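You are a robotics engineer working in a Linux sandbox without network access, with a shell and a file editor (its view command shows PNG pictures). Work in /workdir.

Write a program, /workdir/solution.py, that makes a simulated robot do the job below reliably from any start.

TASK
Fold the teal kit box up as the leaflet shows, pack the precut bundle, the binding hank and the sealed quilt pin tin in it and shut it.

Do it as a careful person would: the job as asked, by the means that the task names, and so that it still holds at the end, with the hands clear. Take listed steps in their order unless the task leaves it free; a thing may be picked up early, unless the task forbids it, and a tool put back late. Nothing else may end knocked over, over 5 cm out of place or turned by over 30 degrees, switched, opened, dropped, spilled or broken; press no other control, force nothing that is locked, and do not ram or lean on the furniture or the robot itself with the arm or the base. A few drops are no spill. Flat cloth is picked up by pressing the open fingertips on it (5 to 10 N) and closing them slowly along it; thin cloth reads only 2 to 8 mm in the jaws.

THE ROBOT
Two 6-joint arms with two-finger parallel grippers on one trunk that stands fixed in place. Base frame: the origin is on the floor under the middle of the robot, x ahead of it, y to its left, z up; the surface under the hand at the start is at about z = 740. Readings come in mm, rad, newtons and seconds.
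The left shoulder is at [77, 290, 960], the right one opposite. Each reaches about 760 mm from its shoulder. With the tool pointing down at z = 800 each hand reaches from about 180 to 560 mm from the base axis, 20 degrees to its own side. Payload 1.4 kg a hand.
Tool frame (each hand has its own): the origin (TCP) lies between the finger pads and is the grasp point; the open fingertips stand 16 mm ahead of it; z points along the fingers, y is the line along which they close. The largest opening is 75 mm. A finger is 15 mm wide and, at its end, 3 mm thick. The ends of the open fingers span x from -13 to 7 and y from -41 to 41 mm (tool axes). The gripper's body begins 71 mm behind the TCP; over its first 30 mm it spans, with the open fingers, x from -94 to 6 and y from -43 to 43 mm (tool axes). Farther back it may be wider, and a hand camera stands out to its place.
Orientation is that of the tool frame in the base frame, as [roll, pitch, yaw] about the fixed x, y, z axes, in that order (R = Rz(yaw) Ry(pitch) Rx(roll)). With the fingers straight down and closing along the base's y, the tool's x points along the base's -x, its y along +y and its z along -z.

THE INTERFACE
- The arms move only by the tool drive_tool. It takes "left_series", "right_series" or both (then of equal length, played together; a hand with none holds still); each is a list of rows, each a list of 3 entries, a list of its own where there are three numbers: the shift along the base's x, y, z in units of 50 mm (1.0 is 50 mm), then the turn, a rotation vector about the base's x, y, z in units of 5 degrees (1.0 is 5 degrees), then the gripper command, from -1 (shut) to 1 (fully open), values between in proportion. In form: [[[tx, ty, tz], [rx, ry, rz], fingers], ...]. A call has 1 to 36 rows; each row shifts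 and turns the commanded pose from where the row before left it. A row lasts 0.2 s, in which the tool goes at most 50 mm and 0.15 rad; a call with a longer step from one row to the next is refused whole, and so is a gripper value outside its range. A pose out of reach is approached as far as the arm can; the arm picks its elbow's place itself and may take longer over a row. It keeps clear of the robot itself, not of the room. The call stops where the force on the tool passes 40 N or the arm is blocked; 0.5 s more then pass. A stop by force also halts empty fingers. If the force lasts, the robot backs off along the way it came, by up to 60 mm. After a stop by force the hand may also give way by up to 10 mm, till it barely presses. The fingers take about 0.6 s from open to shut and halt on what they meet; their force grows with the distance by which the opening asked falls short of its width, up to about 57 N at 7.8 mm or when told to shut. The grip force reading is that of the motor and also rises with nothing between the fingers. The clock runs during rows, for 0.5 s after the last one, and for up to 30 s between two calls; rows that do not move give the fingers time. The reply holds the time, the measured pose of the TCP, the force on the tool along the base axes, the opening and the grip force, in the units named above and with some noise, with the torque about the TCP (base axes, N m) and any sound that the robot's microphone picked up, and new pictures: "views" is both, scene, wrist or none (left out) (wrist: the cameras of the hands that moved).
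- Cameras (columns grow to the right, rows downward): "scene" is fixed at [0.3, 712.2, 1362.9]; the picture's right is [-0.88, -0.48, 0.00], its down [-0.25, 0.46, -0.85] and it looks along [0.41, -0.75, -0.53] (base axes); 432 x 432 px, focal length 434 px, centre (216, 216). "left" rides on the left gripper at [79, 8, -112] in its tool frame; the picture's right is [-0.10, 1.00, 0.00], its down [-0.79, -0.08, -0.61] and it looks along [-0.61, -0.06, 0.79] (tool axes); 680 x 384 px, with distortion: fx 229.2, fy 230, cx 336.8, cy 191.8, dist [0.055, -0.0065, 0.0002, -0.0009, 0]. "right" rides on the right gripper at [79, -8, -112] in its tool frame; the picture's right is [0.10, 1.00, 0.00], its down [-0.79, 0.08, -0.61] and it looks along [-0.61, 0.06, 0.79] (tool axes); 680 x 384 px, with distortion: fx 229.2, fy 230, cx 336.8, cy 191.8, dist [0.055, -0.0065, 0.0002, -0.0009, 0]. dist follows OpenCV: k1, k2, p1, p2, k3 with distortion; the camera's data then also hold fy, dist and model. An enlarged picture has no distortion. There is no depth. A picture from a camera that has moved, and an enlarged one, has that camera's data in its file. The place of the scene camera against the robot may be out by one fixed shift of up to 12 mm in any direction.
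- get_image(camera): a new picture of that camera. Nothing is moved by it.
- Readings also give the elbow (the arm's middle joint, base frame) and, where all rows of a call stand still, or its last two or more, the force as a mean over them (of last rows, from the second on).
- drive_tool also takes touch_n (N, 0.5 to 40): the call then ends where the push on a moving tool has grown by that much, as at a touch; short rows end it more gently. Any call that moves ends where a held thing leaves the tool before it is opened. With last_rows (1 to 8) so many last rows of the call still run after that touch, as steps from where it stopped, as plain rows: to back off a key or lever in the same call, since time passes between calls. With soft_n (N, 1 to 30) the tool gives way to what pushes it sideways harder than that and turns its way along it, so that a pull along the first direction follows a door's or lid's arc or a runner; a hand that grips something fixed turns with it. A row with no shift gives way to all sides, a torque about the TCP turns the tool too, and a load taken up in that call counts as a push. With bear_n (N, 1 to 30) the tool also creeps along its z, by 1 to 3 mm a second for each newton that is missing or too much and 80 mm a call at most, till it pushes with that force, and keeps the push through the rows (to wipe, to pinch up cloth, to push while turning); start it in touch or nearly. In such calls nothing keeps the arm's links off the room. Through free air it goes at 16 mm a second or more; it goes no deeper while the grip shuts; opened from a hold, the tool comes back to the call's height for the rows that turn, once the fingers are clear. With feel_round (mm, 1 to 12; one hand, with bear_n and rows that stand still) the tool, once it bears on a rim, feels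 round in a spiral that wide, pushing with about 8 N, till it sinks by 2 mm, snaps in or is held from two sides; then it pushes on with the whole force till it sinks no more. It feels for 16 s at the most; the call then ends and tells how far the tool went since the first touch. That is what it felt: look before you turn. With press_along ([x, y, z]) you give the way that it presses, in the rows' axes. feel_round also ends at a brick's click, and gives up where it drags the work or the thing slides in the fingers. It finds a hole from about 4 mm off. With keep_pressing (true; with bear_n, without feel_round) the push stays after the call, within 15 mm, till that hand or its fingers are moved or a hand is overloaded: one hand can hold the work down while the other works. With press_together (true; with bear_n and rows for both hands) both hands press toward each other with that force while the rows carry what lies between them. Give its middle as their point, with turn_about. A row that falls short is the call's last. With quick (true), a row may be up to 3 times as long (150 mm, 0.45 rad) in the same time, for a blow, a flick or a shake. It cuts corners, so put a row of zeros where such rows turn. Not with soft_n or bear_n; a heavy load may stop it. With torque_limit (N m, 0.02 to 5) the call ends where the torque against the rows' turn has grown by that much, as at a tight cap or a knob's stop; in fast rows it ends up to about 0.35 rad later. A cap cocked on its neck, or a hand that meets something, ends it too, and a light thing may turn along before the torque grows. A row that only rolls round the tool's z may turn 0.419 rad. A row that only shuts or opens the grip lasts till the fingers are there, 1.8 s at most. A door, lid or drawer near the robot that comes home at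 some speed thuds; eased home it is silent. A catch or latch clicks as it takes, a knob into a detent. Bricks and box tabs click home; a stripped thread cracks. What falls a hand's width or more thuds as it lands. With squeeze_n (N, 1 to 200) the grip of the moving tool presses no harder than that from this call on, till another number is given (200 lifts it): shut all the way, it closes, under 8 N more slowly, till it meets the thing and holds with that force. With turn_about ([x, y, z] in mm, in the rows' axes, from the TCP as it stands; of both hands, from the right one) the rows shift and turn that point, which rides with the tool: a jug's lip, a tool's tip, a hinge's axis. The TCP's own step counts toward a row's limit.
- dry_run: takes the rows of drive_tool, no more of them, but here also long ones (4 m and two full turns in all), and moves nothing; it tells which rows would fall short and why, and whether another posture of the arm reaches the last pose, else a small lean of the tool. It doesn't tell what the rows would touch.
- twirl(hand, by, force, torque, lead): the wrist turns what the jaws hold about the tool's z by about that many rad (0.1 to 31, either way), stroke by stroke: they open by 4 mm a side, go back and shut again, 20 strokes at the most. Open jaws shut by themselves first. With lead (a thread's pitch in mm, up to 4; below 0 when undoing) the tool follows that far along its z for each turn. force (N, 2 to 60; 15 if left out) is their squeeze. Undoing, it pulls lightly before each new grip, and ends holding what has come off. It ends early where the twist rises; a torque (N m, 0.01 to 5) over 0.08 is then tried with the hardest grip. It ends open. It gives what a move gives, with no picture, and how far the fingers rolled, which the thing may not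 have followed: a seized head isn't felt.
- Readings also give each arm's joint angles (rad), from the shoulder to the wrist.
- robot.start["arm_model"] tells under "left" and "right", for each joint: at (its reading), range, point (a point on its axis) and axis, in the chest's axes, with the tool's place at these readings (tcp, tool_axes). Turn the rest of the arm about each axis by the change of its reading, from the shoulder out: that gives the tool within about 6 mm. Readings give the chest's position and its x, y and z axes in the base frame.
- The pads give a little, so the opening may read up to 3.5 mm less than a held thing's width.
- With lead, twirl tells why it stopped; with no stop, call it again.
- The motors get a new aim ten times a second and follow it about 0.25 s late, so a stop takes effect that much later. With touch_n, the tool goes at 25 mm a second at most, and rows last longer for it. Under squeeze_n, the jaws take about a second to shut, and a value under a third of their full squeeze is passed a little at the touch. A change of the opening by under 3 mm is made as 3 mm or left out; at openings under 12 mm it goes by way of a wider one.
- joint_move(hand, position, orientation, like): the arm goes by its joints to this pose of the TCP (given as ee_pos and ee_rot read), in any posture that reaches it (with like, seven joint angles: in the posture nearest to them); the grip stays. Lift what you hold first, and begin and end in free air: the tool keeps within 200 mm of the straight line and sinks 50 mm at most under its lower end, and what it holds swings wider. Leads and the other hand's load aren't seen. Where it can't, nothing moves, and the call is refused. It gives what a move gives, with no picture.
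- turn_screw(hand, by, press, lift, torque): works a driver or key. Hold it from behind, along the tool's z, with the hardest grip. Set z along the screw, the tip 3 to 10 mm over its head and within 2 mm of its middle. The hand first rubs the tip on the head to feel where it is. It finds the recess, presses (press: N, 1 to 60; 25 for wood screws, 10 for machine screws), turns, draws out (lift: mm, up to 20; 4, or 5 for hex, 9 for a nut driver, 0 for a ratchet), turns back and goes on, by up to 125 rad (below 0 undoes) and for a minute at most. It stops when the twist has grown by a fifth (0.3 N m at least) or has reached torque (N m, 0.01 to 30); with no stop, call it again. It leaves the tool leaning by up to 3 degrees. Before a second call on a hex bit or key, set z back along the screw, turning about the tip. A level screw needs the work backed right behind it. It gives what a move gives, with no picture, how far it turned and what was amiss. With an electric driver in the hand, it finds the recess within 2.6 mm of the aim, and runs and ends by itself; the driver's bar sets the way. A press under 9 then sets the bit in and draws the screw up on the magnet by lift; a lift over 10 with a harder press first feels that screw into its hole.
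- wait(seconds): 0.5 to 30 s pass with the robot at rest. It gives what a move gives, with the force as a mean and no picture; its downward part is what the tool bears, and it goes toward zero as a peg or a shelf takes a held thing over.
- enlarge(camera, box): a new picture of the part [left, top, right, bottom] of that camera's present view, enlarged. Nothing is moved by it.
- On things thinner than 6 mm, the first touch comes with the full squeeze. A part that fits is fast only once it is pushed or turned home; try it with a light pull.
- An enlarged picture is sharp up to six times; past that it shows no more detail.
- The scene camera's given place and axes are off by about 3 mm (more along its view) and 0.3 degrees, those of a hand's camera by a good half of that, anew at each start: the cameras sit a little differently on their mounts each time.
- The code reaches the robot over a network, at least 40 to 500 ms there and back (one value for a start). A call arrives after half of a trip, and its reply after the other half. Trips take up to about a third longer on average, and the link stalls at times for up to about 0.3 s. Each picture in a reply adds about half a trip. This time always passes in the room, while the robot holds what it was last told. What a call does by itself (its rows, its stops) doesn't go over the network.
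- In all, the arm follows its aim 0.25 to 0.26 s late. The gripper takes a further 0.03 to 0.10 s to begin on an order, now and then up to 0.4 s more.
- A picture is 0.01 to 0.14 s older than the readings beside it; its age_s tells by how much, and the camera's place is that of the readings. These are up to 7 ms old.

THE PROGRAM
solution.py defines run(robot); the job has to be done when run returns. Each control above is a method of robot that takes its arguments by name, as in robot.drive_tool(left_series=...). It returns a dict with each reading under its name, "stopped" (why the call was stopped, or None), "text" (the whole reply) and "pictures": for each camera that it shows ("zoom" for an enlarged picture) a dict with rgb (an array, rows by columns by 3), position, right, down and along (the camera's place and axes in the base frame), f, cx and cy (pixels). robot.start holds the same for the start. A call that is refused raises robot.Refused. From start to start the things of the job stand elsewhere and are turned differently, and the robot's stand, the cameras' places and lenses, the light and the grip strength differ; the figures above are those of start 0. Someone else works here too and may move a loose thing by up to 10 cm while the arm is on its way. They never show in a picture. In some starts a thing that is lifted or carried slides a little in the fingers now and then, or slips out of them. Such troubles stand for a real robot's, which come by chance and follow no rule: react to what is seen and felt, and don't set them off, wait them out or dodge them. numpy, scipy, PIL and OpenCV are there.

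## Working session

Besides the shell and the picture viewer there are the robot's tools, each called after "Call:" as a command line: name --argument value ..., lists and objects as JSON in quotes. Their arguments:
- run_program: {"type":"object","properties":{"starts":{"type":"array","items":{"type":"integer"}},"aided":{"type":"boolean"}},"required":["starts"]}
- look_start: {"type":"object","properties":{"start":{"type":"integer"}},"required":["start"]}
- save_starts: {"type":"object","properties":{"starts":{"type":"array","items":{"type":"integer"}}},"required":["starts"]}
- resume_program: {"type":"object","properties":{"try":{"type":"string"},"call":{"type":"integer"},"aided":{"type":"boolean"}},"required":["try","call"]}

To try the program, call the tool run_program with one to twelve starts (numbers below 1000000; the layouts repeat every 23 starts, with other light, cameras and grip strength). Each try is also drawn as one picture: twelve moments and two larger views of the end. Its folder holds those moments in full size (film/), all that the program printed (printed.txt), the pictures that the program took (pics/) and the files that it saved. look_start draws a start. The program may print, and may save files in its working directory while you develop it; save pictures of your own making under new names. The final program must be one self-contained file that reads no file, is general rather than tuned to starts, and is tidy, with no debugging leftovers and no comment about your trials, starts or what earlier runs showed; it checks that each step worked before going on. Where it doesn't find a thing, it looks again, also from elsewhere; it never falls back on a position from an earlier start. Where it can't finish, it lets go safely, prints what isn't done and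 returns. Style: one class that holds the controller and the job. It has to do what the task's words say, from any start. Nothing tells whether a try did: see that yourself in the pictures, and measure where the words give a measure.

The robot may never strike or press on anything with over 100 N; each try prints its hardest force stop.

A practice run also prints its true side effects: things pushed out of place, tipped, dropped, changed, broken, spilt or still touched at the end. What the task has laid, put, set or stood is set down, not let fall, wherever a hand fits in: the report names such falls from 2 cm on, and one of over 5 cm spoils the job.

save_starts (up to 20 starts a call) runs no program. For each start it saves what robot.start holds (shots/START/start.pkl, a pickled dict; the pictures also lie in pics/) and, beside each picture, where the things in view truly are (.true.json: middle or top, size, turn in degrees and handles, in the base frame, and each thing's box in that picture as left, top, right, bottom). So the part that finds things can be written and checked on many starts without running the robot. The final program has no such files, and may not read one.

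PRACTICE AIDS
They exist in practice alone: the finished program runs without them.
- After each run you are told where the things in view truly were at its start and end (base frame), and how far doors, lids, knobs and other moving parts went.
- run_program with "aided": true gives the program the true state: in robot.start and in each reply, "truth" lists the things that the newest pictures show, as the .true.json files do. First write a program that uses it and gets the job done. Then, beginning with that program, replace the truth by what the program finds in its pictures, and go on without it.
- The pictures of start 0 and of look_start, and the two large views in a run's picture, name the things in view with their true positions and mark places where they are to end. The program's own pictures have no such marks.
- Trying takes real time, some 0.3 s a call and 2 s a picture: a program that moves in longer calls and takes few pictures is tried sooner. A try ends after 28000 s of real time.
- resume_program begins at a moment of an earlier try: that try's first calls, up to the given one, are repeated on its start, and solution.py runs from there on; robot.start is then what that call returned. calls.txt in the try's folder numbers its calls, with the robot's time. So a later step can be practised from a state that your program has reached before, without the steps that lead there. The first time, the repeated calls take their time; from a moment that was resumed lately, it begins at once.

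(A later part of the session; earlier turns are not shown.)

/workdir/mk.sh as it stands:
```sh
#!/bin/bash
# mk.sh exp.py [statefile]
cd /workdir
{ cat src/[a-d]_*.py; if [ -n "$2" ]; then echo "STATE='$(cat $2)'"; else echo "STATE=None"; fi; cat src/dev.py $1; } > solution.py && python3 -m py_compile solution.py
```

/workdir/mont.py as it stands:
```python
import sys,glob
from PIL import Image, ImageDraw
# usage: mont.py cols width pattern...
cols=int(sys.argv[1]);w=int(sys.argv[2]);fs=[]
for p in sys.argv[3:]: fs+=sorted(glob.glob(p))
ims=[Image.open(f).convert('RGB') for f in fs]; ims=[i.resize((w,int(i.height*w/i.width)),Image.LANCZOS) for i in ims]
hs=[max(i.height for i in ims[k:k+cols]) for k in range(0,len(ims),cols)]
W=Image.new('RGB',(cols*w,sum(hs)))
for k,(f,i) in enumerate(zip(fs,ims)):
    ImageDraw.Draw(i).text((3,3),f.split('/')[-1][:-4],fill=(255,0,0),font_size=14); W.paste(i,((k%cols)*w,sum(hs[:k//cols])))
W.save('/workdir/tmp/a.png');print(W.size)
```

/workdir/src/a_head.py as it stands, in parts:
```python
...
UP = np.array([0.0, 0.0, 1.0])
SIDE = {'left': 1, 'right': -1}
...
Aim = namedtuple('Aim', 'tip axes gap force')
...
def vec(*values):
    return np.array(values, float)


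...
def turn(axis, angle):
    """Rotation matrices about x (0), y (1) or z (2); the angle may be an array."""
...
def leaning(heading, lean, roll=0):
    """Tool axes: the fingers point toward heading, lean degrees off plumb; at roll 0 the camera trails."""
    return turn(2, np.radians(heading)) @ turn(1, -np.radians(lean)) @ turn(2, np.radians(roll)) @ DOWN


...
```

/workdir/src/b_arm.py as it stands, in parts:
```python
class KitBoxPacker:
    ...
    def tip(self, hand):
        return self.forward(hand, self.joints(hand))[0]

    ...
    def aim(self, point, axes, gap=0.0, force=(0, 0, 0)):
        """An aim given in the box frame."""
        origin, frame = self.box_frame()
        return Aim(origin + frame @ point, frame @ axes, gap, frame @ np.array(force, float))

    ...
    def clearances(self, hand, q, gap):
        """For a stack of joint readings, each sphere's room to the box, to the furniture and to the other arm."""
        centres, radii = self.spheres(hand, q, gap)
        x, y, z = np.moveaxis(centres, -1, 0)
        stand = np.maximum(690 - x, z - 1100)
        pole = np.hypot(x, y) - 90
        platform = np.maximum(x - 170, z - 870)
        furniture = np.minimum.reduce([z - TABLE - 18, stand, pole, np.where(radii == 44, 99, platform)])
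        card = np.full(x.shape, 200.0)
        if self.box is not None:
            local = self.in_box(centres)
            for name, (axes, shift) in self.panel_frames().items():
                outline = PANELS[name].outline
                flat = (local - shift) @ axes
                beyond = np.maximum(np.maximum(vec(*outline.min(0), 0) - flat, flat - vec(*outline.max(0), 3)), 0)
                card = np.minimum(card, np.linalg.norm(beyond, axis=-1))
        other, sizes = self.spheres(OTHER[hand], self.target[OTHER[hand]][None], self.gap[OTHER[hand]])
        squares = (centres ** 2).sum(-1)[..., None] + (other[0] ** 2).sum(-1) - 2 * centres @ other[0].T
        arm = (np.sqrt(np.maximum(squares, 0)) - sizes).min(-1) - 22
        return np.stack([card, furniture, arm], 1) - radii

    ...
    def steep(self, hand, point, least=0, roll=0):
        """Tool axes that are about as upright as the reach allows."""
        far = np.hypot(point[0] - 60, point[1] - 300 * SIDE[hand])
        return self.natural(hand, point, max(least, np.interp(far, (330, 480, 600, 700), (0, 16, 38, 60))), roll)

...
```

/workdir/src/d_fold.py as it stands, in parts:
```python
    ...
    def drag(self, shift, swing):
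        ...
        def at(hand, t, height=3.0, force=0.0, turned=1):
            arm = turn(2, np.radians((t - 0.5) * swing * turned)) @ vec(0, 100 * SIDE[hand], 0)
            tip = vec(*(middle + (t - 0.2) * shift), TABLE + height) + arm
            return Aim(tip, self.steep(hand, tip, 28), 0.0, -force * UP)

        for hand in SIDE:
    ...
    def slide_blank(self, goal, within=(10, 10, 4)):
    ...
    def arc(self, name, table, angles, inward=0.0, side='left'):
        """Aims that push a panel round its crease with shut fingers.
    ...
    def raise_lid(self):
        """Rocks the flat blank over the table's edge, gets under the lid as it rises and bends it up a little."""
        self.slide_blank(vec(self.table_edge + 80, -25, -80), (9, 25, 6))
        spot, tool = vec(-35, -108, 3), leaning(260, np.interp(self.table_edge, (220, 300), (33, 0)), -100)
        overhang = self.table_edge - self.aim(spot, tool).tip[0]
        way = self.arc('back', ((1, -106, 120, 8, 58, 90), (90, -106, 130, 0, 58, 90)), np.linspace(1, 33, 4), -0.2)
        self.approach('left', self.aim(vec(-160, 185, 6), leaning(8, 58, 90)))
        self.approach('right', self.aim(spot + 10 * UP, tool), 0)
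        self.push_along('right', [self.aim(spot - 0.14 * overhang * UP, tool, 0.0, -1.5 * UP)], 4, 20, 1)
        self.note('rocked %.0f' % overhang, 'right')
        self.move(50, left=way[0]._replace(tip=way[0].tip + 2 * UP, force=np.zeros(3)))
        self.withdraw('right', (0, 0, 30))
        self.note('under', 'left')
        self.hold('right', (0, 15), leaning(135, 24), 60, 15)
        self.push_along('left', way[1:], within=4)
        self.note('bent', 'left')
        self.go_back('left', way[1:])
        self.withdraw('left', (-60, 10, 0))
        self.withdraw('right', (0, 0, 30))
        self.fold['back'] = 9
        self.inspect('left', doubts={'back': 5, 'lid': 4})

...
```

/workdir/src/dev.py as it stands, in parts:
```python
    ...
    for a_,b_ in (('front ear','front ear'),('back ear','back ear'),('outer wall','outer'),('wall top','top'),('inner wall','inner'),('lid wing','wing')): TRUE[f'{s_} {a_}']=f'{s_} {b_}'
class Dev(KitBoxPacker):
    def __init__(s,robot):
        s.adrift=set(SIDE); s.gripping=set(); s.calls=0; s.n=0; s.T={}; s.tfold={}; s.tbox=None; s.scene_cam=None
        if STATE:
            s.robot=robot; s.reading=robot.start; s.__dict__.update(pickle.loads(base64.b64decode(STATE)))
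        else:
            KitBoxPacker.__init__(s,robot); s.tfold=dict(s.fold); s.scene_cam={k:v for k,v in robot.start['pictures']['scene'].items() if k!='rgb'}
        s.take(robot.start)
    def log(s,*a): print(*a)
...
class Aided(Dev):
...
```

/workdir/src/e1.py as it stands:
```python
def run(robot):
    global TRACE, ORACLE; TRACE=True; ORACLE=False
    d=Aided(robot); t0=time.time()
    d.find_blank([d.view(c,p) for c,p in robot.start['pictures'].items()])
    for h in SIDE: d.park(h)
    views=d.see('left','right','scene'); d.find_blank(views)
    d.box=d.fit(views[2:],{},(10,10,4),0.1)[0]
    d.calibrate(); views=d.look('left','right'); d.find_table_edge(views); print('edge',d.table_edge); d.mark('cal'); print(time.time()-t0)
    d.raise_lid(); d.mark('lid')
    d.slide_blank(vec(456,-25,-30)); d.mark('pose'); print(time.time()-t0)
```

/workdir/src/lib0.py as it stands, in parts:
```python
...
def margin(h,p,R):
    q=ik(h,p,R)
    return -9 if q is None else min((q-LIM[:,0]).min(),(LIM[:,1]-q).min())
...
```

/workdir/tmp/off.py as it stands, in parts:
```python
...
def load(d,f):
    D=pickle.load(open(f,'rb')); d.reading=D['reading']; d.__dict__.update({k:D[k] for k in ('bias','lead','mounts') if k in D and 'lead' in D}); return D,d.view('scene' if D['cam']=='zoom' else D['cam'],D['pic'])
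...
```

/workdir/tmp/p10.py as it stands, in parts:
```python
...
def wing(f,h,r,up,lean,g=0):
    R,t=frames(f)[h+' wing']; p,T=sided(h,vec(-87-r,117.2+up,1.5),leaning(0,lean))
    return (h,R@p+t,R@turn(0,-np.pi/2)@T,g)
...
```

Call:
run_program --starts '[1,16,19,7]' --aided true

```text
start 1: the program crashed; ended at 135 s after 59 calls; force stops 0; side effects: kit box is still touched; kit box left side is still touched; picture: runs/075_start1/film.png
truly, at the start (base frame, mm): teal kit box middle [333.0, -12.0, 741.0], turned -104.0 degrees; precut bundle middle [353.0, -318.0, 749.0], turned 8.0 degrees; teal kit box inside top [337.0, -13.0, 743.0], turned -104.0 degrees; binding hank middle [355.0, 470.0, 748.0], turned 179.0 degrees; sealed quilt pin tin middle [505.0, -233.0, 748.0], turned 179.0 degrees; teal kit box right outer wall middle [303.0, -136.0, 741.0], turned to -0.0 degrees (shut 90.0, open 0.0); teal kit box left outer wall middle [363.0, 112.0, 741.0], turned to -0.0 degrees (shut 90.0, open 0.0); teal kit box right wall top middle [295.0, -168.0, 741.0], turned to 0.0 degrees (shut 90.0, open 0.0); teal kit box left front ear middle [277.0, 126.0, 741.0], turned to -0.0 degrees (shut 90.0, open 0.0); teal kit box left wall top middle [371.0, 143.0, 741.0], turned to 0.0 degrees (shut 90.0, open 0.0); teal kit box right inner wall middle [288.0, -199.0, 741.0], turned to 0.0 degrees (shut 90.0, open 0.0); teal kit box right back ear middle [389.0, -150.0, 741.0], turned to 0.0 degrees (shut 90.0, open 0.0); teal kit box right front ear middle [220.0, -109.0, 741.0], turned to -0.0 degrees (shut 90.0, open 0.0); teal kit box left inner wall middle [378.0, 174.0, 741.0], turned to 0.0 degrees (shut 90.0, open 0.0);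 teal kit box front wall middle [248.0, 8.0, 741.0], turned to 0.0 degrees (shut 90.0, open 0.0); teal kit box left back ear middle [446.0, 85.0, 741.0], turned to 0.0 degrees (shut 90.0, open 0.0)
truly, at the end (base frame, mm): teal kit box middle [325.0, -13.0, 741.0], turned -90.0 degrees; precut bundle middle [353.0, -318.0, 749.0], turned 8.0 degrees; teal kit box inside top [329.0, -13.0, 743.0], turned -90.0 degrees; binding hank middle [355.0, 470.0, 748.0], turned 179.0 degrees; sealed quilt pin tin middle [505.0, -233.0, 748.0], turned 179.0 degrees; teal kit box right outer wall middle [326.0, -141.0, 742.0], turned to 0.0 degrees (shut 90.0, open 0.0); teal kit box left outer wall middle [325.0, 114.0, 742.0], turned to 0.0 degrees (shut 90.0, open 0.0); teal kit box right wall top middle [326.0, -173.0, 742.0], turned to -0.0 degrees (shut 90.0, open 0.0); teal kit box left wall top middle [325.0, 147.0, 742.0], turned to 0.0 degrees (shut 90.0, open 0.0); teal kit box left front ear middle [238.0, 107.0, 742.0], turned to 0.0 degrees (shut 90.0, open 0.0); teal kit box right back ear middle [413.0, -134.0, 742.0], turned to 0.0 degrees (shut 90.0, open 0.0); teal kit box left inner wall middle [324.0, 179.0, 742.0], turned to 0.0 degrees (shut 90.0, open 0.0); teal kit box right inner wall middle [326.0, -205.0, 742.0], turned to -0.0 degrees (shut 90.0, open 0.0); teal kit box right front ear middle [239.0, -135.0, 742.0], turned to 0.0 degrees (shut 90.0, open 0.0); teal kit box left back ear middle [411.0, 108.0, 742.0], turned to 0.0 degrees (shut 90.0, open 0.0); teal kit box front wall middle [238.0, -14.0, 742.0], turned to 0.0 degrees (shut 90.0, open 0.0)
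truly, parts that move: teal kit box right outer wall turns from 90 (shut) to 0 (open) degrees: -0 at the start, -0 to -0 on the way, 0 at the end; teal kit box left outer wall turns from 90 (shut) to 0 (open) degrees: -0 at the start, -0 to -0 on the way, 0 at the end; teal kit box right wall top turns from 90 (shut) to 0 (open) degrees: 0 at the start, 0 to 0 on the way, -0 at the end; teal kit box left front ear turns from 90 (shut) to 0 (open) degrees: -0 at the start, -0 to -0 on the way, 0 at the end; teal kit box left wall top turns from 90 (shut) to 0 (open) degrees: 0 at the start, 0 to 0 on the way, 0 at the end; teal kit box right inner wall turns from 90 (shut) to 0 (open) degrees: 0 at the start, 0 to 0 on the way, -0 at the end; teal kit box right back ear turns from 90 (shut) to 0 (open) degrees: 0 at the start, 0 to 0 on the way, 0 at the end; teal kit box right front ear turns from 90 (shut) to 0 (open) degrees: -0 at the start, -0 to -0 on the way, 0 at the end
resync right [ 10.9  -7.2  11.8 -25.6 -20.8  -7.9]
       right [  6.9  -7.2   8.8 -14.6 -18.8  -7.9]
calibrated [11, 11] [0.6 0.6 0.6 0.8 1.  1.  1.1 1.2 1.5 1.5 1.7 1.8 2.3 2.3 2.5 2.6 3.3 3.4 3.4 3.5 4.1 6.2] [ 331.2  -19.6 -104.1] {'left': array([ 0. ,  0. , -0. , -0. ,  0. ,  0. , -4.9, -4.6,  2.1, -0. , -1.8, -1.1,  1.7, -0. , -0. ,  0. ]), 'right': array([-0. ,  0. ,  0. ,  0. , -0. , -0.1, -0.9, -4.2,  1.1, -0. ,  2. , -0.6, -0.2,  0. , -0. ,  0. ])}
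  seen 328 0.99 [1.5 1.3 0.2]
look [ 330.2  -19.2 -104.3] [-2.8 -7.2 -0.3] 
edge 227.0
MARK cal 54 t=122
135.36258602142334
  >> ["left hand out of reach, approached as far as the arm can: row 13 (row 13: the arm would meet the robot's body; short by 6.0 mm and 0.017 rad)"]
Traceback (most recent call last):
  File "solution.py", line 1285, in run
    d.raise_lid(); d.mark('lid')
    ~~~~~~~~~~~^^
  File "solution.py", line 896, in raise_lid
    self.slide_blank(vec(self.table_edge + 80, -25, -80), (9, 25, 6))
    ~~~~~~~~~~~~~~~~^^^^^^^^^^^^^^^^^^^^^^^^^^^^^^^^^^^^^^^^^^^^^^^^^
  File "solution.py", line 854, in slide_blank
    self.drag(shift * (1.25 + 4 / max(way, 8)), swing * (1.5 + 6 / max(abs(swing), 3)))
    ~~~~~~~~~^^^^^^^^^^^^^^^^^^^^^^^^^^^^^^^^^^^^^^^^^^^^^^^^^^^^^^^^^^^^^^^^^^^^^^^^^^
  File "solution.py", line 842, in drag
    self.move(70, **{hand: [b._replace(force=b.force + 2.5 * unit(b.tip - a.tip)) for a, b in zip(way, way[1:])]
    ~~~~~~~~~^^^^^^^^^^^^^^^^^^^^^^^^^^^^^^^^^^^^^^^^^^^^^^^^^^^^^^^^^^^^^^^^^^^^^^^^^^^^^^^^^^^^^^^^^^^^^^^^^^^
  File "solution.py", line 326, in move
    self.play(paths, free, **options)
    ~~~~~~~~~^^^^^^^^^^^^^^^^^^^^^^^^
  File "solution.py", line 295, in play
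    raise (Slip if 'left the tool' in reason else Setback)(f'a move was cut short ({reason})')
<run_path>.Setback: a move was cut short (out of reach)

start 16: the program crashed; ended at 208 s after 107 calls; force stops 0; side effects: kit box is still touched; kit box front is still touched; picture: runs/075_start16/film.png
truly, at the start (base frame, mm): teal kit box middle [426.0, -43.0, 741.0], turned -122.0 degrees; precut bundle middle [462.0, -337.0, 749.0], turned -164.0 degrees; teal kit box inside top [429.0, -45.0, 743.0], turned -122.0 degrees; binding hank middle [414.0, 366.0, 748.0], turned 138.0 degrees; sealed quilt pin tin middle [647.0, -335.0, 748.0], turned -80.0 degrees; teal kit box right inner wall middle [325.0, -206.0, 741.0], turned to 0.0 degrees (shut 90.0, open 0.0); teal kit box left front ear middle [416.0, 106.0, 741.0], turned to -0.0 degrees (shut 90.0, open 0.0); teal kit box right back ear middle [436.0, -191.0, 741.0], turned to 0.0 degrees (shut 90.0, open 0.0); teal kit box right wall top middle [342.0, -179.0, 741.0], turned to 0.0 degrees (shut 90.0, open 0.0); teal kit box front wall middle [351.0, 3.0, 741.0], turned to 0.0 degrees (shut 90.0, open 0.0); teal kit box right outer wall middle [359.0, -151.0, 741.0], turned to -0.0 degrees (shut 90.0, open 0.0); teal kit box right lid wing middle [518.0, -228.0, 741.0], turned to 0.0 degrees (shut 90.0, open 0.0); teal kit box left outer wall middle [493.0, 65.0, 741.0], turned to -0.0 degrees (shut 90.0, open 0.0); teal kit box left wall top middle [510.0, 93.0, 741.0], turned to 0.0 degrees (shut 90.0, open 0.0); teal kit box right front ear middle [288.0, -100.0, 741.0], turned to -0.0 degrees (shut 90.0, open 0.0); teal kit box left inner wall middle [527.0, 120.0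, 741.0], turned to 0.0 degrees (shut 90.0, open 0.0)
truly, at the end (base frame, mm): teal kit box middle [361.0, -25.0, 741.0], turned -83.0 degrees; precut bundle middle [462.0, -337.0, 749.0], turned -164.0 degrees; teal kit box inside top [365.0, -24.0, 743.0], turned -83.0 degrees; binding hank middle [414.0, 366.0, 748.0], turned 138.0 degrees; sealed quilt pin tin middle [647.0, -335.0, 748.0], turned -80.0 degrees; teal kit box right front ear middle [289.0, -155.0, 742.0], turned to 1.4 degrees (shut 90.0, open 0.0); teal kit box left outer wall middle [346.0, 102.0, 742.0], turned to 0.2 degrees (shut 90.0, open 0.0); teal kit box left back ear middle [433.0, 105.0, 742.0], turned to 0.0 degrees (shut 90.0, open 0.0); teal kit box left wall top middle [343.0, 134.0, 742.0], turned to 0.0 degrees (shut 90.0, open 0.0); teal kit box right outer wall middle [376.0, -152.0, 742.0], turned to 0.8 degrees (shut 90.0, open 0.0); teal kit box front wall middle [274.0, -35.0, 741.0], turned to -0.0 degrees (shut 90.0, open 0.0); teal kit box right wall top middle [380.0, -184.0, 742.0], turned to 0.0 degrees (shut 90.0, open 0.0); teal kit box back wall middle [449.0, -15.0, 742.0], turned to 0.3 degrees (shut 90.0, open 0.0); teal kit box left inner wall middle [339.0, 165.0, 742.0], turned to 0.0 degrees (shut 90.0, open 0.0); teal kit box right inner wall middle [384.0, -215.0, 743.0], turned to 0.0 degrees (shut 90.0, open 0.0); teal kit box left front ear middle [261.0, 85.0, 741.0], turned to 0.0 degrees (shut 90.0, open 0.0)
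truly, parts that move: teal kit box right inner wall turns from 90 (shut) to 0 (open) degrees: 0 at the start, 0 to 0 on the way, 0 at the end; teal kit box left front ear turns from 90 (shut) to 0 (open) degrees: -0 at the start, -0 to -0 on the way, 0 at the end; teal kit box right back ear turns from 90 (shut) to 0 (open) degrees: 0 at the start, 0 to 0 on the way, 0 at the end; teal kit box right wall top turns from 90 (shut) to 0 (open) degrees: 0 at the start, 0 to 0 on the way, 0 at the end; teal kit box front wall turns from 90 (shut) to 0 (open) degrees: 0 at the start, -3 to 0.9 on the way, -0 at the end; teal kit box right outer wall turns from 90 (shut) to 0 (open) degrees: -0 at the start, -0 to 0.8 on the way, 0.8 at the end; teal kit box right lid wing turns from 90 (shut) to 0 (open) degrees: 0 at the start, 0 to 0 on the way, 0 at the end; teal kit box left outer wall turns from 90 (shut) to 0 (open) degrees: -0 at the start, -0 to 0.3 on the way, 0.2 at the end
8 -7.1 -0.6] 
  seen 454 0.93 [1.1 1.1 0.2]
look [370.  -22.6 -78.9] [ 1.  -6.6  0.1] 
  seen 430 0.92 [1.1 1.1 0.2]
look [363.1 -23.1 -80.1] [ 2.1 -5.1 -0.1] 
    [ -35. -108.   -1.] e [-1.2  0.3  1.5] F1.5+0.0 [0. 0. 0.] [-159.  186.    7.]
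    [ -35. -108.   -1.] e [-1.   0.3  0.3] F1.5+0.6 [ 1. -0.  0.] [-159.  186.    7.]
rocked 28 r p=[ -36.  -107.7   -0.7] err=[-1.7  0.5  0.3] F=[ 0.   0.  -2.1] w=0.0
    [359. -18. -81.] 12 front=-3
under l p=[-105.5  180.4    3.6] err=[ 0.5  1.4 -2. ] F=[0. 0. 0.] w=0.0
    [361. -24. -83.] 3 front=-1 lw=3 rfe=2
    [-106.  178.   26.] e [ -1.4  -0.7 -12. ] F0.5+0.0 [0. 0. 0.] [ 2. 14.  4.]
    [-106.  172.   48.] e [-1.2 -2.5 -7.5] F0.6+1.8 [-1. -1. -0.] [ 2. 14.  4.]
    [-106.  163.   69.] e [ 1.6 -3.6  3.9] F0.8+3.0 [-2.  0.  0.] [ 2. 14.  4.]
    [-106.  163.   69.] e [ 3.9 -4.4 11.2] F0.8+2.1 [-2.  2.  1.] [ 2. 14.  4.]
    [-106.  163.   69.] e [ 0.2 -1.2  2.3] F0.8+0.0 [-1.  2.  1.] [ 2. 14.  4.]
bent l p=[-105.8  161.5   71.1] err=[ 1.6 -3.5  1.1] F=[-0.  -0.3  0.7] w=0.0
    [361. -25. -83.]  front=1 lw=17 ro=1
  seen 225 0.89 [2.2 1.9 0.3 1.1 1.5]
look [362.6 -32.2 -83.4] [ 1.6 -7.2 -0.4] back=-1/0 lid=0/-1 lw=0/17
MARK lid 102 t=194
  >> ["right hand out of reach, approached as far as the arm can: row 3 (row 3: the arm would meet the robot's body; short by 11.0 mm and 0.035 rad)"]
Traceback (most recent call last):
  File "solution.py", line 1286, in run
    d.slide_blank(vec(456,-25,-30)); d.mark('pose'); print(time.time()-t0)
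    ~~~~~~~~~~~~~^^^^^^^^^^^^^^^^^^
  File "solution.py", line 854, in slide_blank
    self.drag(shift * (1.25 + 4 / max(way, 8)), swing * (1.5 + 6 / max(abs(swing), 3)))
    ~~~~~~~~~^^^^^^^^^^^^^^^^^^^^^^^^^^^^^^^^^^^^^^^^^^^^^^^^^^^^^^^^^^^^^^^^^^^^^^^^^^
  File "solution.py", line 840, in drag
    self.move(50, **{hand: [at(hand, 0, 5), at(hand, 0, force=7)] for hand in SIDE})
    ~~~~~~~~~^^^^^^^^^^^^^^^^^^^^^^^^^^^^^^^^^^^^^^^^^^^^^^^^^^^^^^^^^^^^^^^^^^^^^^^
  File "solution.py", line 326, in move
    self.play(paths, free, **options)
    ~~~~~~~~~^^^^^^^^^^^^^^^^^^^^^^^^
  File "solution.py", line 295, in play
    raise (Slip if 'left the tool' in reason else Setback)(f'a move was cut short ({reason})')
<run_path>.Setback: a move was cut short (out of reach)

start 19: the program ran to its end; ended at 220 s after 115 calls; force stops 0; side effects: none; picture: runs/075_start19/film.png
truly, at the start (base frame, mm): teal kit box middle [463.0, -45.0, 741.0], turned -81.0 degrees; precut bundle middle [567.0, -341.0, 749.0], turned 65.0 degrees; teal kit box inside top [466.0, -44.0, 743.0], turned -81.0 degrees; binding hank middle [555.0, 411.0, 748.0], turned -178.0 degrees; sealed quilt pin tin middle [630.0, -224.0, 748.0], turned -167.0 degrees; teal kit box left front ear middle [357.0, 61.0, 741.0], turned to -0.0 degrees (shut 90.0, open 0.0); teal kit box left wall top middle [437.0, 113.0, 741.0], turned to 0.0 degrees (shut 90.0, open 0.0); teal kit box left inner wall middle [432.0, 144.0, 741.0], turned to 0.0 degrees (shut 90.0, open 0.0); teal kit box left outer wall middle [442.0, 81.0, 741.0], turned to -0.0 degrees (shut 90.0, open 0.0); teal kit box right front ear middle [396.0, -178.0, 741.0], turned to -0.0 degrees (shut 90.0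, open 0.0); teal kit box front wall middle [376.0, -59.0, 741.0], turned to 0.0 degrees (shut 90.0, open 0.0); teal kit box left back ear middle [529.0, 88.0, 741.0], turned to 0.0 degrees (shut 90.0, open 0.0); teal kit box right outer wall middle [483.0, -171.0, 741.0], turned to -0.0 degrees (shut 90.0, open 0.0); teal kit box right wall top middle [488.0, -203.0, 741.0], turned to 0.0 degrees (shut 90.0, open 0.0); teal kit box right inner wall middle [493.0, -234.0, 741.0], turned to 0.0 degrees (shut 90.0, open 0.0); teal kit box back wall middle [550.0, -31.0, 741.0], turned to -0.0 degrees (shut 90.0, open 0.0)
truly, at the end (base frame, mm): teal kit box middle [455.0, -21.0, 742.0], turned -32.0 degrees; precut bundle middle [567.0, -341.0, 749.0], turned 65.0 degrees; teal kit box inside top [457.0, -17.0, 743.0], turned -32.0 degrees; binding hank middle [555.0, 411.0, 748.0], turned -178.0 degrees; sealed quilt pin tin middle [630.0, -224.0, 748.0], turned -167.0 degrees; teal kit box front wall middle [409.0, -95.0, 742.0], turned to 0.0 degrees (shut 90.0, open 0.0); teal kit box left back ear middle [397.0, 117.0, 742.0], turned to 0.1 degrees (shut 90.0, open 0.0); teal kit box back wall middle [501.0, 54.0, 742.0], turned to -0.0 degrees (shut 90.0, open 0.0); teal kit box right front ear middle [512.0, -158.0, 742.0], turned to 1.2 degrees (shut 90.0, open 0.0); teal kit box left lid wing middle [455.0, 185.0, 748.0], turned to 18.5 degrees (shut 90.0, open 0.0); teal kit box left outer wall middle [346.0, 46.0, 742.0], turned to 0.0 degrees (shut 90.0, open 0.0); teal kit box lid middle [546.0, 128.0, 742.0], turned to 0.0 degrees (shut 90.0, open 0.0); teal kit box right outer wall middle [563.0, -88.0, 742.0], turned to 0.1 degrees (shut 90.0,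 open 0.0); teal kit box left wall top middle [318.0, 63.0, 742.0], turned to 0.0 degrees (shut 90.0, open 0.0); teal kit box right wall top middle [591.0, -104.0, 742.0], turned to 0.0 degrees (shut 90.0, open 0.0); teal kit box left inner wall middle [291.0, 80.0, 742.0], turned to 0.0 degrees (shut 90.0, open 0.0)
truly, parts that move: teal kit box left front ear turns from 90 (shut) to 0 (open) degrees: -0 at the start, -0 to 0.1 on the way, 0.1 at the end; teal kit box left wall top turns from 90 (shut) to 0 (open) degrees: 0 at the start, 0 to 0 on the way, 0 at the end; teal kit box left inner wall turns from 90 (shut) to 0 (open) degrees: 0 at the start, 0 to 0 on the way, 0 at the end; teal kit box left outer wall turns from 90 (shut) to 0 (open) degrees: -0 at the start, -0 to 0.4 on the way, 0 at the end; teal kit box right front ear turns from 90 (shut) to 0 (open) degrees: -0 at the start, -0 to 1.6 on the way, 1.2 at the end; teal kit box front wall turns from 90 (shut) to 0 (open) degrees: 0 at the start, -2.9 to 0.7 on the way, 0 at the end; teal kit box left back ear turns from 90 (shut) to 0 (open) degrees: 0 at the start, 0 to 0.1 on the way, 0.1 at the end; teal kit box right outer wall turns from 90 (shut) to 0 (open) degrees: -0 at the start, -0 to 0.8 on the way, 0.1 at the end
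resync left [-10.2  29.8 -32.   23.8  10.1   4.2]
       left [-10.2  29.8 -27.   19.8  10.1   4.2]
resync right [ -1.3  30.8 -30.8  16.3 -16.2  10.2]
       right [ -1.3  26.8 -18.8  13.3 -16.2   8.2]
calibrated [11, 11] [0.6 0.7 0.8 0.8 0.8 0.9 1.  1.1 1.2 1.3 1.3 1.3 1.4 1.4 1.4 1.5 1.6 2.  2.2 3.  3.1 5.3] [468.3 -46.  -80.5] {'left': array([  0. ,   0. ,  -0. ,  -0.1,   0. ,   0. , -11.6,  -0.1,   3.5,  -0. ,  -1.7,   0.5,   0. ,  -0. ,   0. ,  -0. ]), 'right': array([  0. ,   0. ,  -0. ,  -0.1,   0. ,  -0.1, -15.4,   0.7,   4.4,  -0. ,  -0.5,  -0.6,   2. ,   0. ,   0. ,   0. ])}
  seen 201 0.98 [1.7 1.7 0.3]
look [467.  -43.7 -80.6] [4.  1.3 0.4] 
edge 330.0
MARK cal 55 t=121
134.50595617294312
  seen 421 0.94 [1.1 1.1 0.2]
look [426.4 -31.6 -79.6] [ 6.4 -1.6  0.4] 
  seen 422 0.93 [1.1 1.1 0.2]
look [415.2 -24.4 -80.1] [ 8.2 -0.4  0.9] 
    [ -35. -108.   -1.] e [0.3 0.  2.7] F1.5+0.0 [0. 0. 0.] [-160.  186.    6.]
    [ -35. -108.   -1.] e [-0.3  0.1 -0.9] F1.5+1.0 [-0.  1.  0.] [-160.  186.    6.]
rocked 27 r p=[ -35.3 -107.9   -1.7] err=[ 0.1 -0.6 -0.9] F=[ 0.   0.  -2.5] w=0.0
    [405. -24. -81.] 9 front=-3
under l p=[-106.8  179.     2.5] err=[-0.8  0.  -3.1] F=[0. 0. 0.] w=0.0
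    [406. -32. -83.] 3 front=-1 lw=2 rfe=2
    [-106.  178.   26.] e [-2.3 -0.7 -9.6] F0.5+0.0 [0. 0. 0.] [ 3. 13.  5.]
    [-106.  172.   48.] e [ -3.9  -1.7 -10.2] F0.6+1.2 [-0. -1. -0.] [ 3. 13.  5.]
    [-106.  163.   69.] e [-1.1 -1.2 -3.7] F0.8+2.5 [ 0. -0.  0.] [ 3. 13.  5.]
bent l p=[-107.1  161.5   65.1] err=[-1.5 -1.  -3.8] F=[ 0.  -1.2  3. ] w=0.0
    [406. -32. -83.]  front=1 lw=18
  seen 116 0.9 [2.3 1.9 0.3 1.7 2.1]
look [411.9 -32.9 -82.7] [ 5.9 -0.9  0.3] back=-0/0 lid=-1/-1 lw=0/18
MARK lid 94 t=186
  seen 353 0.9 [1.1 1.2 0.2]
look [450.  -13.6 -51.9] [ 6.  -2.6  0.1] lw=0/18
  seen 333 0.91 [1.2 1.2 0.2]
look [464.3 -16.3 -36.7] [ 6.3 -2.3  0.3] lw=0/18
  seen 332 0.9 [1.2 1.2 0.2]
look [462.3 -22.4 -31.5] [ 7.3 -1.4  0.5] lw=0/18
MARK pose 115 t=219
256.5856556892395

start 7: the program crashed; ended at 134 s after 61 calls; force stops 0; side effects: kit box is still touched; kit box left side is still touched; picture: runs/075_start7/film.png
truly, at the start (base frame, mm): teal kit box middle [374.0, -50.0, 741.0], turned -73.0 degrees; precut bundle middle [403.0, -444.0, 749.0], turned 0.0 degrees; teal kit box inside top [378.0, -49.0, 743.0], turned -73.0 degrees; binding hank middle [399.0, 366.0, 748.0], turned -159.0 degrees; sealed quilt pin tin middle [470.0, -321.0, 748.0], turned 67.0 degrees; teal kit box right front ear middle [326.0, -191.0, 741.0], turned to -0.0 degrees (shut 90.0, open 0.0); teal kit box right inner wall middle [429.0, -234.0, 741.0], turned to 0.0 degrees (shut 90.0, open 0.0); teal kit box right wall top middle [420.0, -203.0, 741.0], turned to 0.0 degrees (shut 90.0, open 0.0); teal kit box right outer wall middle [411.0, -172.0, 741.0], turned to -0.0 degrees (shut 90.0, open 0.0); teal kit box left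 front ear middle [257.0, 41.0, 741.0], turned to -0.0 degrees (shut 90.0, open 0.0); teal kit box left outer wall middle [338.0, 72.0, 741.0], turned to -0.0 degrees (shut 90.0, open 0.0); teal kit box left wall top middle [328.0, 103.0, 741.0], turned to 0.0 degrees (shut 90.0, open 0.0); teal kit box left inner wall middle [319.0, 134.0, 741.0], turned to 0.0 degrees (shut 90.0, open 0.0); teal kit box front wall middle [290.0, -75.0, 741.0], turned to 0.0 degrees (shut 90.0, open 0.0); teal kit box right back ear middle [492.0, -141.0, 741.0], turned to 0.0 degrees (shut 90.0, open 0.0); teal kit box left back ear middle [423.0, 91.0, 741.0], turned to 0.0 degrees (shut 90.0, open 0.0)
truly, at the end (base frame, mm): teal kit box middle [342.0, -37.0, 741.0], turned -81.0 degrees; precut bundle middle [403.0, -444.0, 749.0], turned 0.0 degrees; teal kit box inside top [346.0, -36.0, 743.0], turned -81.0 degrees; binding hank middle [399.0, 366.0, 748.0], turned -159.0 degrees; sealed quilt pin tin middle [470.0, -321.0, 748.0], turned 67.0 degrees; teal kit box left outer wall middle [322.0, 89.0, 741.0], turned to -0.0 degrees (shut 90.0, open 0.0); teal kit box right outer wall middle [361.0, -163.0, 742.0], turned to 0.0 degrees (shut 90.0, open 0.0); teal kit box right front ear middle [275.0, -170.0, 742.0], turned to 0.0 degrees (shut 90.0, open 0.0); teal kit box left wall top middle [317.0, 121.0, 741.0], turned to 0.0 degrees (shut 90.0, open 0.0); teal kit box right wall top middle [366.0, -195.0, 742.0], turned to 0.0 degrees (shut 90.0, open 0.0); teal kit box left back ear middle [409.0, 96.0, 742.0], turned to 0.0 degrees (shut 90.0, open 0.0); teal kit box left inner wall middle [312.0, 152.0, 742.0], turned to 0.0 degrees (shut 90.0, open 0.0); teal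 kit box right inner wall middle [371.0, -226.0, 742.0], turned to 0.0 degrees (shut 90.0, open 0.0); teal kit box left front ear middle [237.0, 69.0, 742.0], turned to 0.0 degrees (shut 90.0, open 0.0); teal kit box front wall middle [255.0, -50.0, 742.0], turned to 0.0 degrees (shut 90.0, open 0.0); teal kit box right back ear middle [446.0, -143.0, 742.0], turned to 0.0 degrees (shut 90.0, open 0.0)
truly, parts that move: teal kit box right front ear turns from 90 (shut) to 0 (open) degrees: -0 at the start, -0 to -0 on the way, 0 at the end; teal kit box right inner wall turns from 90 (shut) to 0 (open) degrees: 0 at the start, 0 to 0 on the way, 0 at the end; teal kit box right wall top turns from 90 (shut) to 0 (open) degrees: 0 at the start, 0 to 0 on the way, 0 at the end; teal kit box right outer wall turns from 90 (shut) to 0 (open) degrees: -0 at the start, -0 to -0 on the way, 0 at the end; teal kit box left front ear turns from 90 (shut) to 0 (open) degrees: -0 at the start, -0 to -0 on the way, 0 at the end; teal kit box left outer wall turns from 90 (shut) to 0 (open) degrees: -0 at the start, -0 to -0 on the way, -0 at the end; teal kit box left wall top turns from 90 (shut) to 0 (open) degrees: 0 at the start, 0 to 0 on the way, 0 at the end; teal kit box left inner wall turns from 90 (shut) to 0 (open) degrees: 0 at the start, 0 to 0 on the way, 0 at the end
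resync left [ 10.   13.4  -3.4 -28.3 -18.4  12.8]
       left [ 10.   13.4  -3.4 -23.3 -17.4  11.8]
resync left [  6.1  36.3 -35.   20.1  10.2  14. ]
       left [  6.1  31.3 -30.   17.1   8.2  14. ]
resync right [  4.7  35.8 -34.3  22.2  11.8  12. ]
       right [  4.7  21.8 -12.3  10.2  11.8  12. ]
calibrated [11, 10] [0.9 1.  1.  1.1 1.3 1.3 1.4 1.4 1.5 1.5 1.6 1.7 1.7 1.7 2.  2.  2.1 2.1 2.2 2.3 3.2] [378.8 -50.6 -73.6] {'left': array([ 0. ,  0. ,  0. , -0.1,  0. , -0. , -7.4,  0.7,  4.4, -0. ,  1. , -0.4, -1. , -0. , -0. ,  0. ]), 'right': array([ 0. ,  0. , -0. , -0. ,  0. ,  0. ,  0.1, -1.1,  3.4, -0. , -2.3,  1.5,  3.5, -0. , -0. , -0. ])}
  seen 260 1.0 [1.6 1.4 0.2]
look [377.3 -49.8 -73.5] [ 3.3  0.2 -0.5] 
edge 232.0
MARK cal 56 t=122
131.60350394248962
  >> ["right hand out of reach, approached as far as the arm can: row 8 (row 8: the arm would meet the robot's body; short by 8.0 mm and 0.017 rad)"]
Traceback (most recent call last):
  File "solution.py", line 1285, in run
    d.raise_lid(); d.mark('lid')
    ~~~~~~~~~~~^^
  File "solution.py", line 896, in raise_lid
    self.slide_blank(vec(self.table_edge + 80, -25, -80), (9, 25, 6))
    ~~~~~~~~~~~~~~~~^^^^^^^^^^^^^^^^^^^^^^^^^^^^^^^^^^^^^^^^^^^^^^^^^
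  File "solution.py", line 854, in slide_blank
    self.drag(shift * (1.25 + 4 / max(way, 8)), swing * (1.5 + 6 / max(abs(swing), 3)))
    ~~~~~~~~~^^^^^^^^^^^^^^^^^^^^^^^^^^^^^^^^^^^^^^^^^^^^^^^^^^^^^^^^^^^^^^^^^^^^^^^^^^
  File "solution.py", line 842, in drag
    self.move(70, **{hand: [b._replace(force=b.force + 2.5 * unit(b.tip - a.tip)) for a, b in zip(way, way[1:])]
    ~~~~~~~~~^^^^^^^^^^^^^^^^^^^^^^^^^^^^^^^^^^^^^^^^^^^^^^^^^^^^^^^^^^^^^^^^^^^^^^^^^^^^^^^^^^^^^^^^^^^^^^^^^^^
  File "solution.py", line 326, in move
    self.play(paths, free, **options)
    ~~~~~~~~~^^^^^^^^^^^^^^^^^^^^^^^^
  File "solution.py", line 295, in play
    raise (Slip if 'left the tool' in reason else Setback)(f'a move was cut short ({reason})')
<run_path>.Setback: a move was cut short (out of reach)
```

```bash
cd /workdir
ls runs/075_start19/*zoom.png; grep MARK runs/075_start16/printed.txt; python3 mont.py 3 430 runs/075_start19/*zoom.png
```

```text
runs/075_start19/p032_zoom.png
runs/075_start19/p033_zoom.png
runs/075_start19/p034_zoom.png
MARK cal 55 t=116
MARK lid 102 t=194
(1290, 430)
```

View /workdir/tmp/a.png

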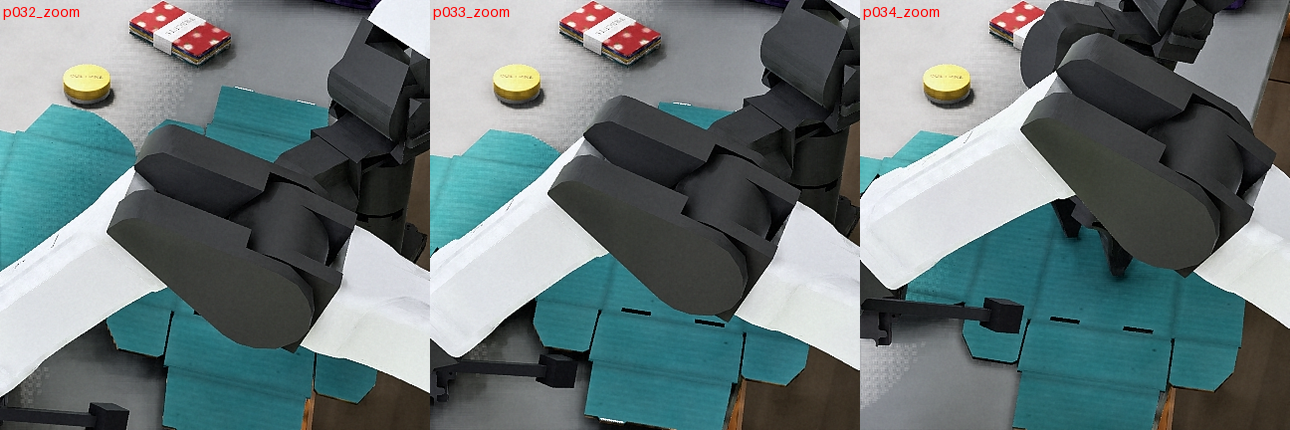

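```bash
cd /workdir && python3 - <<'E'
p='src/d_fold.py'; s=open(p).read()
s=s.replace('''            return Aim(tip, self.steep(hand, tip, 28), 0.0, -force * UP)
''','''            axes = turn(2, -SIDE[hand] * np.interp(tip[0], (290, 420), (0.8, 0))) @ self.steep(hand, tip, 28)
            return Aim(tip, axes, 0.0, -force * UP)
''')
s=s.replace("(220, 300), (33, 0)), -100)","(220, 310), (42, 0)), -100)")
s=s.replace("way = self.arc('back', ((1, -106, 120, 8, 58, 90), (90, -106, 130, 0, 58, 90)), np.linspace(1, 33, 4), -0.2)",
"way = self.arc('back', ((1, -58, 188, 16, 58, 90), (40, -58, 186, 12, 58, 90)), np.linspace(1, 34, 5), -0.1)")
s=s.replace("self.aim(vec(-160, 185, 6), leaning(8, 58, 90))","self.aim(vec(-105, 238, 8), leaning(16, 58, 90))")
s=s.replace("spot - 0.14 * overhang * UP","spot - 0.12 * overhang * UP")
open(p,'w').write(s)
p='src/b_arm.py'; s=open(p).read()
s=s.replace("platform = np.maximum(x - 170, z - 870)","platform = np.maximum(x - 190, z - 880)")
s=s.replace("stand = np.maximum(690 - x, z - 1100)","stand = np.maximum((self.table_edge or 225) + 465 - x, z - 1100)")
open(p,'w').write(s)
p='src/dev.py'; s=open(p).read()
s=s.replace("class Dev(KitBoxPacker):","""import builtins
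def print(*a,**k):
    with open('log.txt','a') as f: builtins.print(*a,file=f,**k)
    if LOUD or (a and a[0]=='MARK'): builtins.print(*a,**k)
LOUD=True
class Dev(KitBoxPacker):""")
s=s.replace("s.gripping=set();","s.gripping=set(); s.table_edge=330;")
open(p,'w').write(s)
p='src/e1.py'; s=open(p).read()
s=s.replace("global TRACE, ORACLE; TRACE=True;","global TRACE, ORACLE, LOUD; LOUD=False; TRACE=True;").replace("d=Aided(robot); t0","d=Aided(robot); d.table_edge=None; t0")
open(p,'w').write(s)
E
cat > src/e2.py <<'E'
def run(robot):
    d=Aided(robot)
    for e in (218,285,342):
        d.table_edge=e; d.fold['back']=0; d.box=vec(e+120,-20,-50); d.raise_lid(); d.slide_blank(vec(456,-25,-30)); print(e)
    for b in ((333,-12,-104),(556,-23,128),(442,-181,-71),(351,81,-112),(500,75,89),(470,-6,171),(494,-114,47)):
        d.table_edge=230 if b[0]<480 else 330; d.fold['back']=0; d.box=vec(*b); d.slide_blank(vec(d.table_edge+80,-25,-80)); print(b)
E
./mk.sh src/e2.py runs/026_start19/state_cal.txt && python3 dry.py; python3 - <<'E'
import json,glob
for s in (0,1,5,7,19):
    print(s,[ (t['name'],t.get('centre')) for f in glob.glob(f'/workdir/shots/{s}/pics/*true.json') for t in json.load(open(f))['things'] if 'kit box' not in t['name']][:9])
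E
```

```text
    raise_lid 905 left 5 [-58. 247.   7.] room 0.70 [-1. 23. -6.]
    withdraw 523 right 3 [ -35. -108.   29.] room 0.15 [-5. 34. -6.]
218
285
    approach 513 left 3 [-105.  238.    8.] room 0.03 [  7.  24. 231.]
0 [('precut bundle', [696.0, -241.0, 749.0]), ('binding hank', [536.0, 334.0, 748.0]), ('sealed quilt pin tin', [349.0, -256.0, 748.0]), ('precut bundle', [696.0, -241.0, 749.0]), ('binding hank', [536.0, 334.0, 748.0]), ('sealed quilt pin tin', [349.0, -256.0, 748.0]), ('precut bundle', [696.0, -241.0, 749.0]), ('binding hank', [536.0, 334.0, 748.0]), ('sealed quilt pin tin', [349.0, -256.0, 748.0])]
1 [('precut bundle', [353.0, -318.0, 749.0]), ('binding hank', [355.0, 470.0, 748.0]), ('sealed quilt pin tin', [505.0, -233.0, 748.0]), ('precut bundle', [353.0, -318.0, 749.0]), ('binding hank', [355.0, 470.0, 748.0]), ('sealed quilt pin tin', [505.0, -233.0, 748.0]), ('precut bundle', [353.0, -318.0, 749.0]), ('binding hank', [355.0, 470.0, 748.0]), ('sealed quilt pin tin', [505.0, -233.0, 748.0])]
5 [('precut bundle', [437.0, -497.0, 749.0]), ('binding hank', [392.0, 183.0, 748.0]), ('sealed quilt pin tin', [553.0, -367.0, 748.0]), ('folded t-shirt', [430.0, -695.0, 771.0]), ('precut bundle', [437.0, -497.0, 749.0]), ('binding hank', [392.0, 183.0, 748.0]), ('sealed quilt pin tin', [553.0, -367.0, 748.0]), ('folded t-shirt', [430.0, -695.0, 771.0]), ('precut bundle', [437.0, -497.0, 749.0])]
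7 [('precut bundle', [403.0, -444.0, 749.0]), ('binding hank', [399.0, 366.0, 748.0]), ('sealed quilt pin tin', [470.0, -321.0, 748.0]), ('precut bundle', [403.0, -444.0, 749.0]), ('binding hank', [399.0, 366.0, 748.0]), ('sealed quilt pin tin', [470.0, -321.0, 748.0]), ('precut bundle', [403.0, -444.0, 749.0]), ('binding hank', [399.0, 366.0, 748.0]), ('sealed quilt pin tin', [470.0, -321.0, 748.0])]
19 [('precut bundle', [567.0, -341.0, 749.0]), ('binding hank', [555.0, 411.0, 748.0]), ('sealed quilt pin tin', [630.0, -224.0, 748.0]), ('precut bundle', [567.0, -341.0, 749.0]), ('binding hank', [555.0, 411.0, 748.0]), ('sealed quilt pin tin', [630.0, -224.0, 748.0]), ('precut bundle', [567.0, -341.0, 749.0]), ('binding hank', [555.0, 411.0, 748.0]), ('sealed quilt pin tin', [630.0, -224.0, 748.0])]Traceback (most recent call last):
  File "/workdir/dry.py", line 14, in <module>
    G['run'](R()); print('dry ok')
    ~~~~~~~~^^^^^
  File "solution.py", line 1286, in run
    d.table_edge=e; d.fold['back']=0; d.box=vec(e+120,-20,-50); d.raise_lid(); d.slide_blank(vec(456,-25,-30)); print(e)
                                                                ~~~~~~~~~~~^^
  File "solution.py", line 905, in raise_lid
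    self.move(50, left=way[0]._replace(tip=way[0].tip + 2 * UP, force=np.zeros(3)))
    ~~~~~~~~~^^^^^^^^^^^^^^^^^^^^^^^^^^^^^^^^^^^^^^^^^^^^^^^^^^^^^^^^^^^^^^^^^^^^^^
  File "solution.py", line 324, in move
    q = self.reach(hand, a._replace(tip=a.tip + t * (b.tip - a.tip), axes=spin(t * swing) @ a.axes))
  File "solution.py", line 216, in reach
    raise Setback(f'the {hand} hand does not reach {aim.tip.round()}')
x.Setback: the left hand does not reach [642. 111. 748.]
```

```bash
cd /workdir && python3 - <<'E'
p='src/d_fold.py'; s=open(p).read()
s=s.replace("vec(self.table_edge + 80, -25, -80), (9, 25, 6)","vec(self.table_edge + 99, -25, -62), (8, 25, 6)")
s=s.replace("vec(-35, -108, 3), leaning(260,","vec(-70, -108, 3), leaning(242,")
s=s.replace("leaning(135, 24), 60, 15)","leaning(112, 24), 60, 15)")
s=s.replace("16, 58, 90), (40, -58, 186, 12, 58, 90)","12, 58, 90), (40, -58, 186, 8, 58, 90)").replace("vec(-105, 238, 8), leaning(16, 58, 90)","vec(-105, 240, 8), leaning(12, 58, 90)")
open(p,'w').write(s)
E
sed -i 's/d.table_edge+80,-25,-80/d.table_edge+99,-25,-62/' src/e2.py; ./mk.sh src/e2.py runs/026_start19/state_cal.txt && python3 dry.py
```

```text
218
285
342
(333, -12, -104)
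(556, -23, 128)
(442, -181, -71)
    drag 843 left 16 [-15. -66.   3.] room 0.59 [ -1.  55. -26.]
    drag 843 right 16 [116.  85.   3.] room 0.95 [ -1.  55. -19.]
    drag 843 left 12 [-49. -22.   3.] room 0.73 [ -1.  55. -11.]
    drag 843 right 12 [150.   1.   3.] room 0.80 [-1. 55. -4.]
(351, 81, -112)
    drag 843 left 16 [ 48. -15.   3.] room 0.96 [-1. 55. -1.]
    drag 843 left 16 [47. 13.  3.] room 1.01 [-1. 55. -2.]
    drag 843 right 16 [-152.   -8.    3.] room 0.74 [-1. 55. -1.]
(500, 75, 89)
(470, -6, 171)
(494, -114, 47)
dry ok
```

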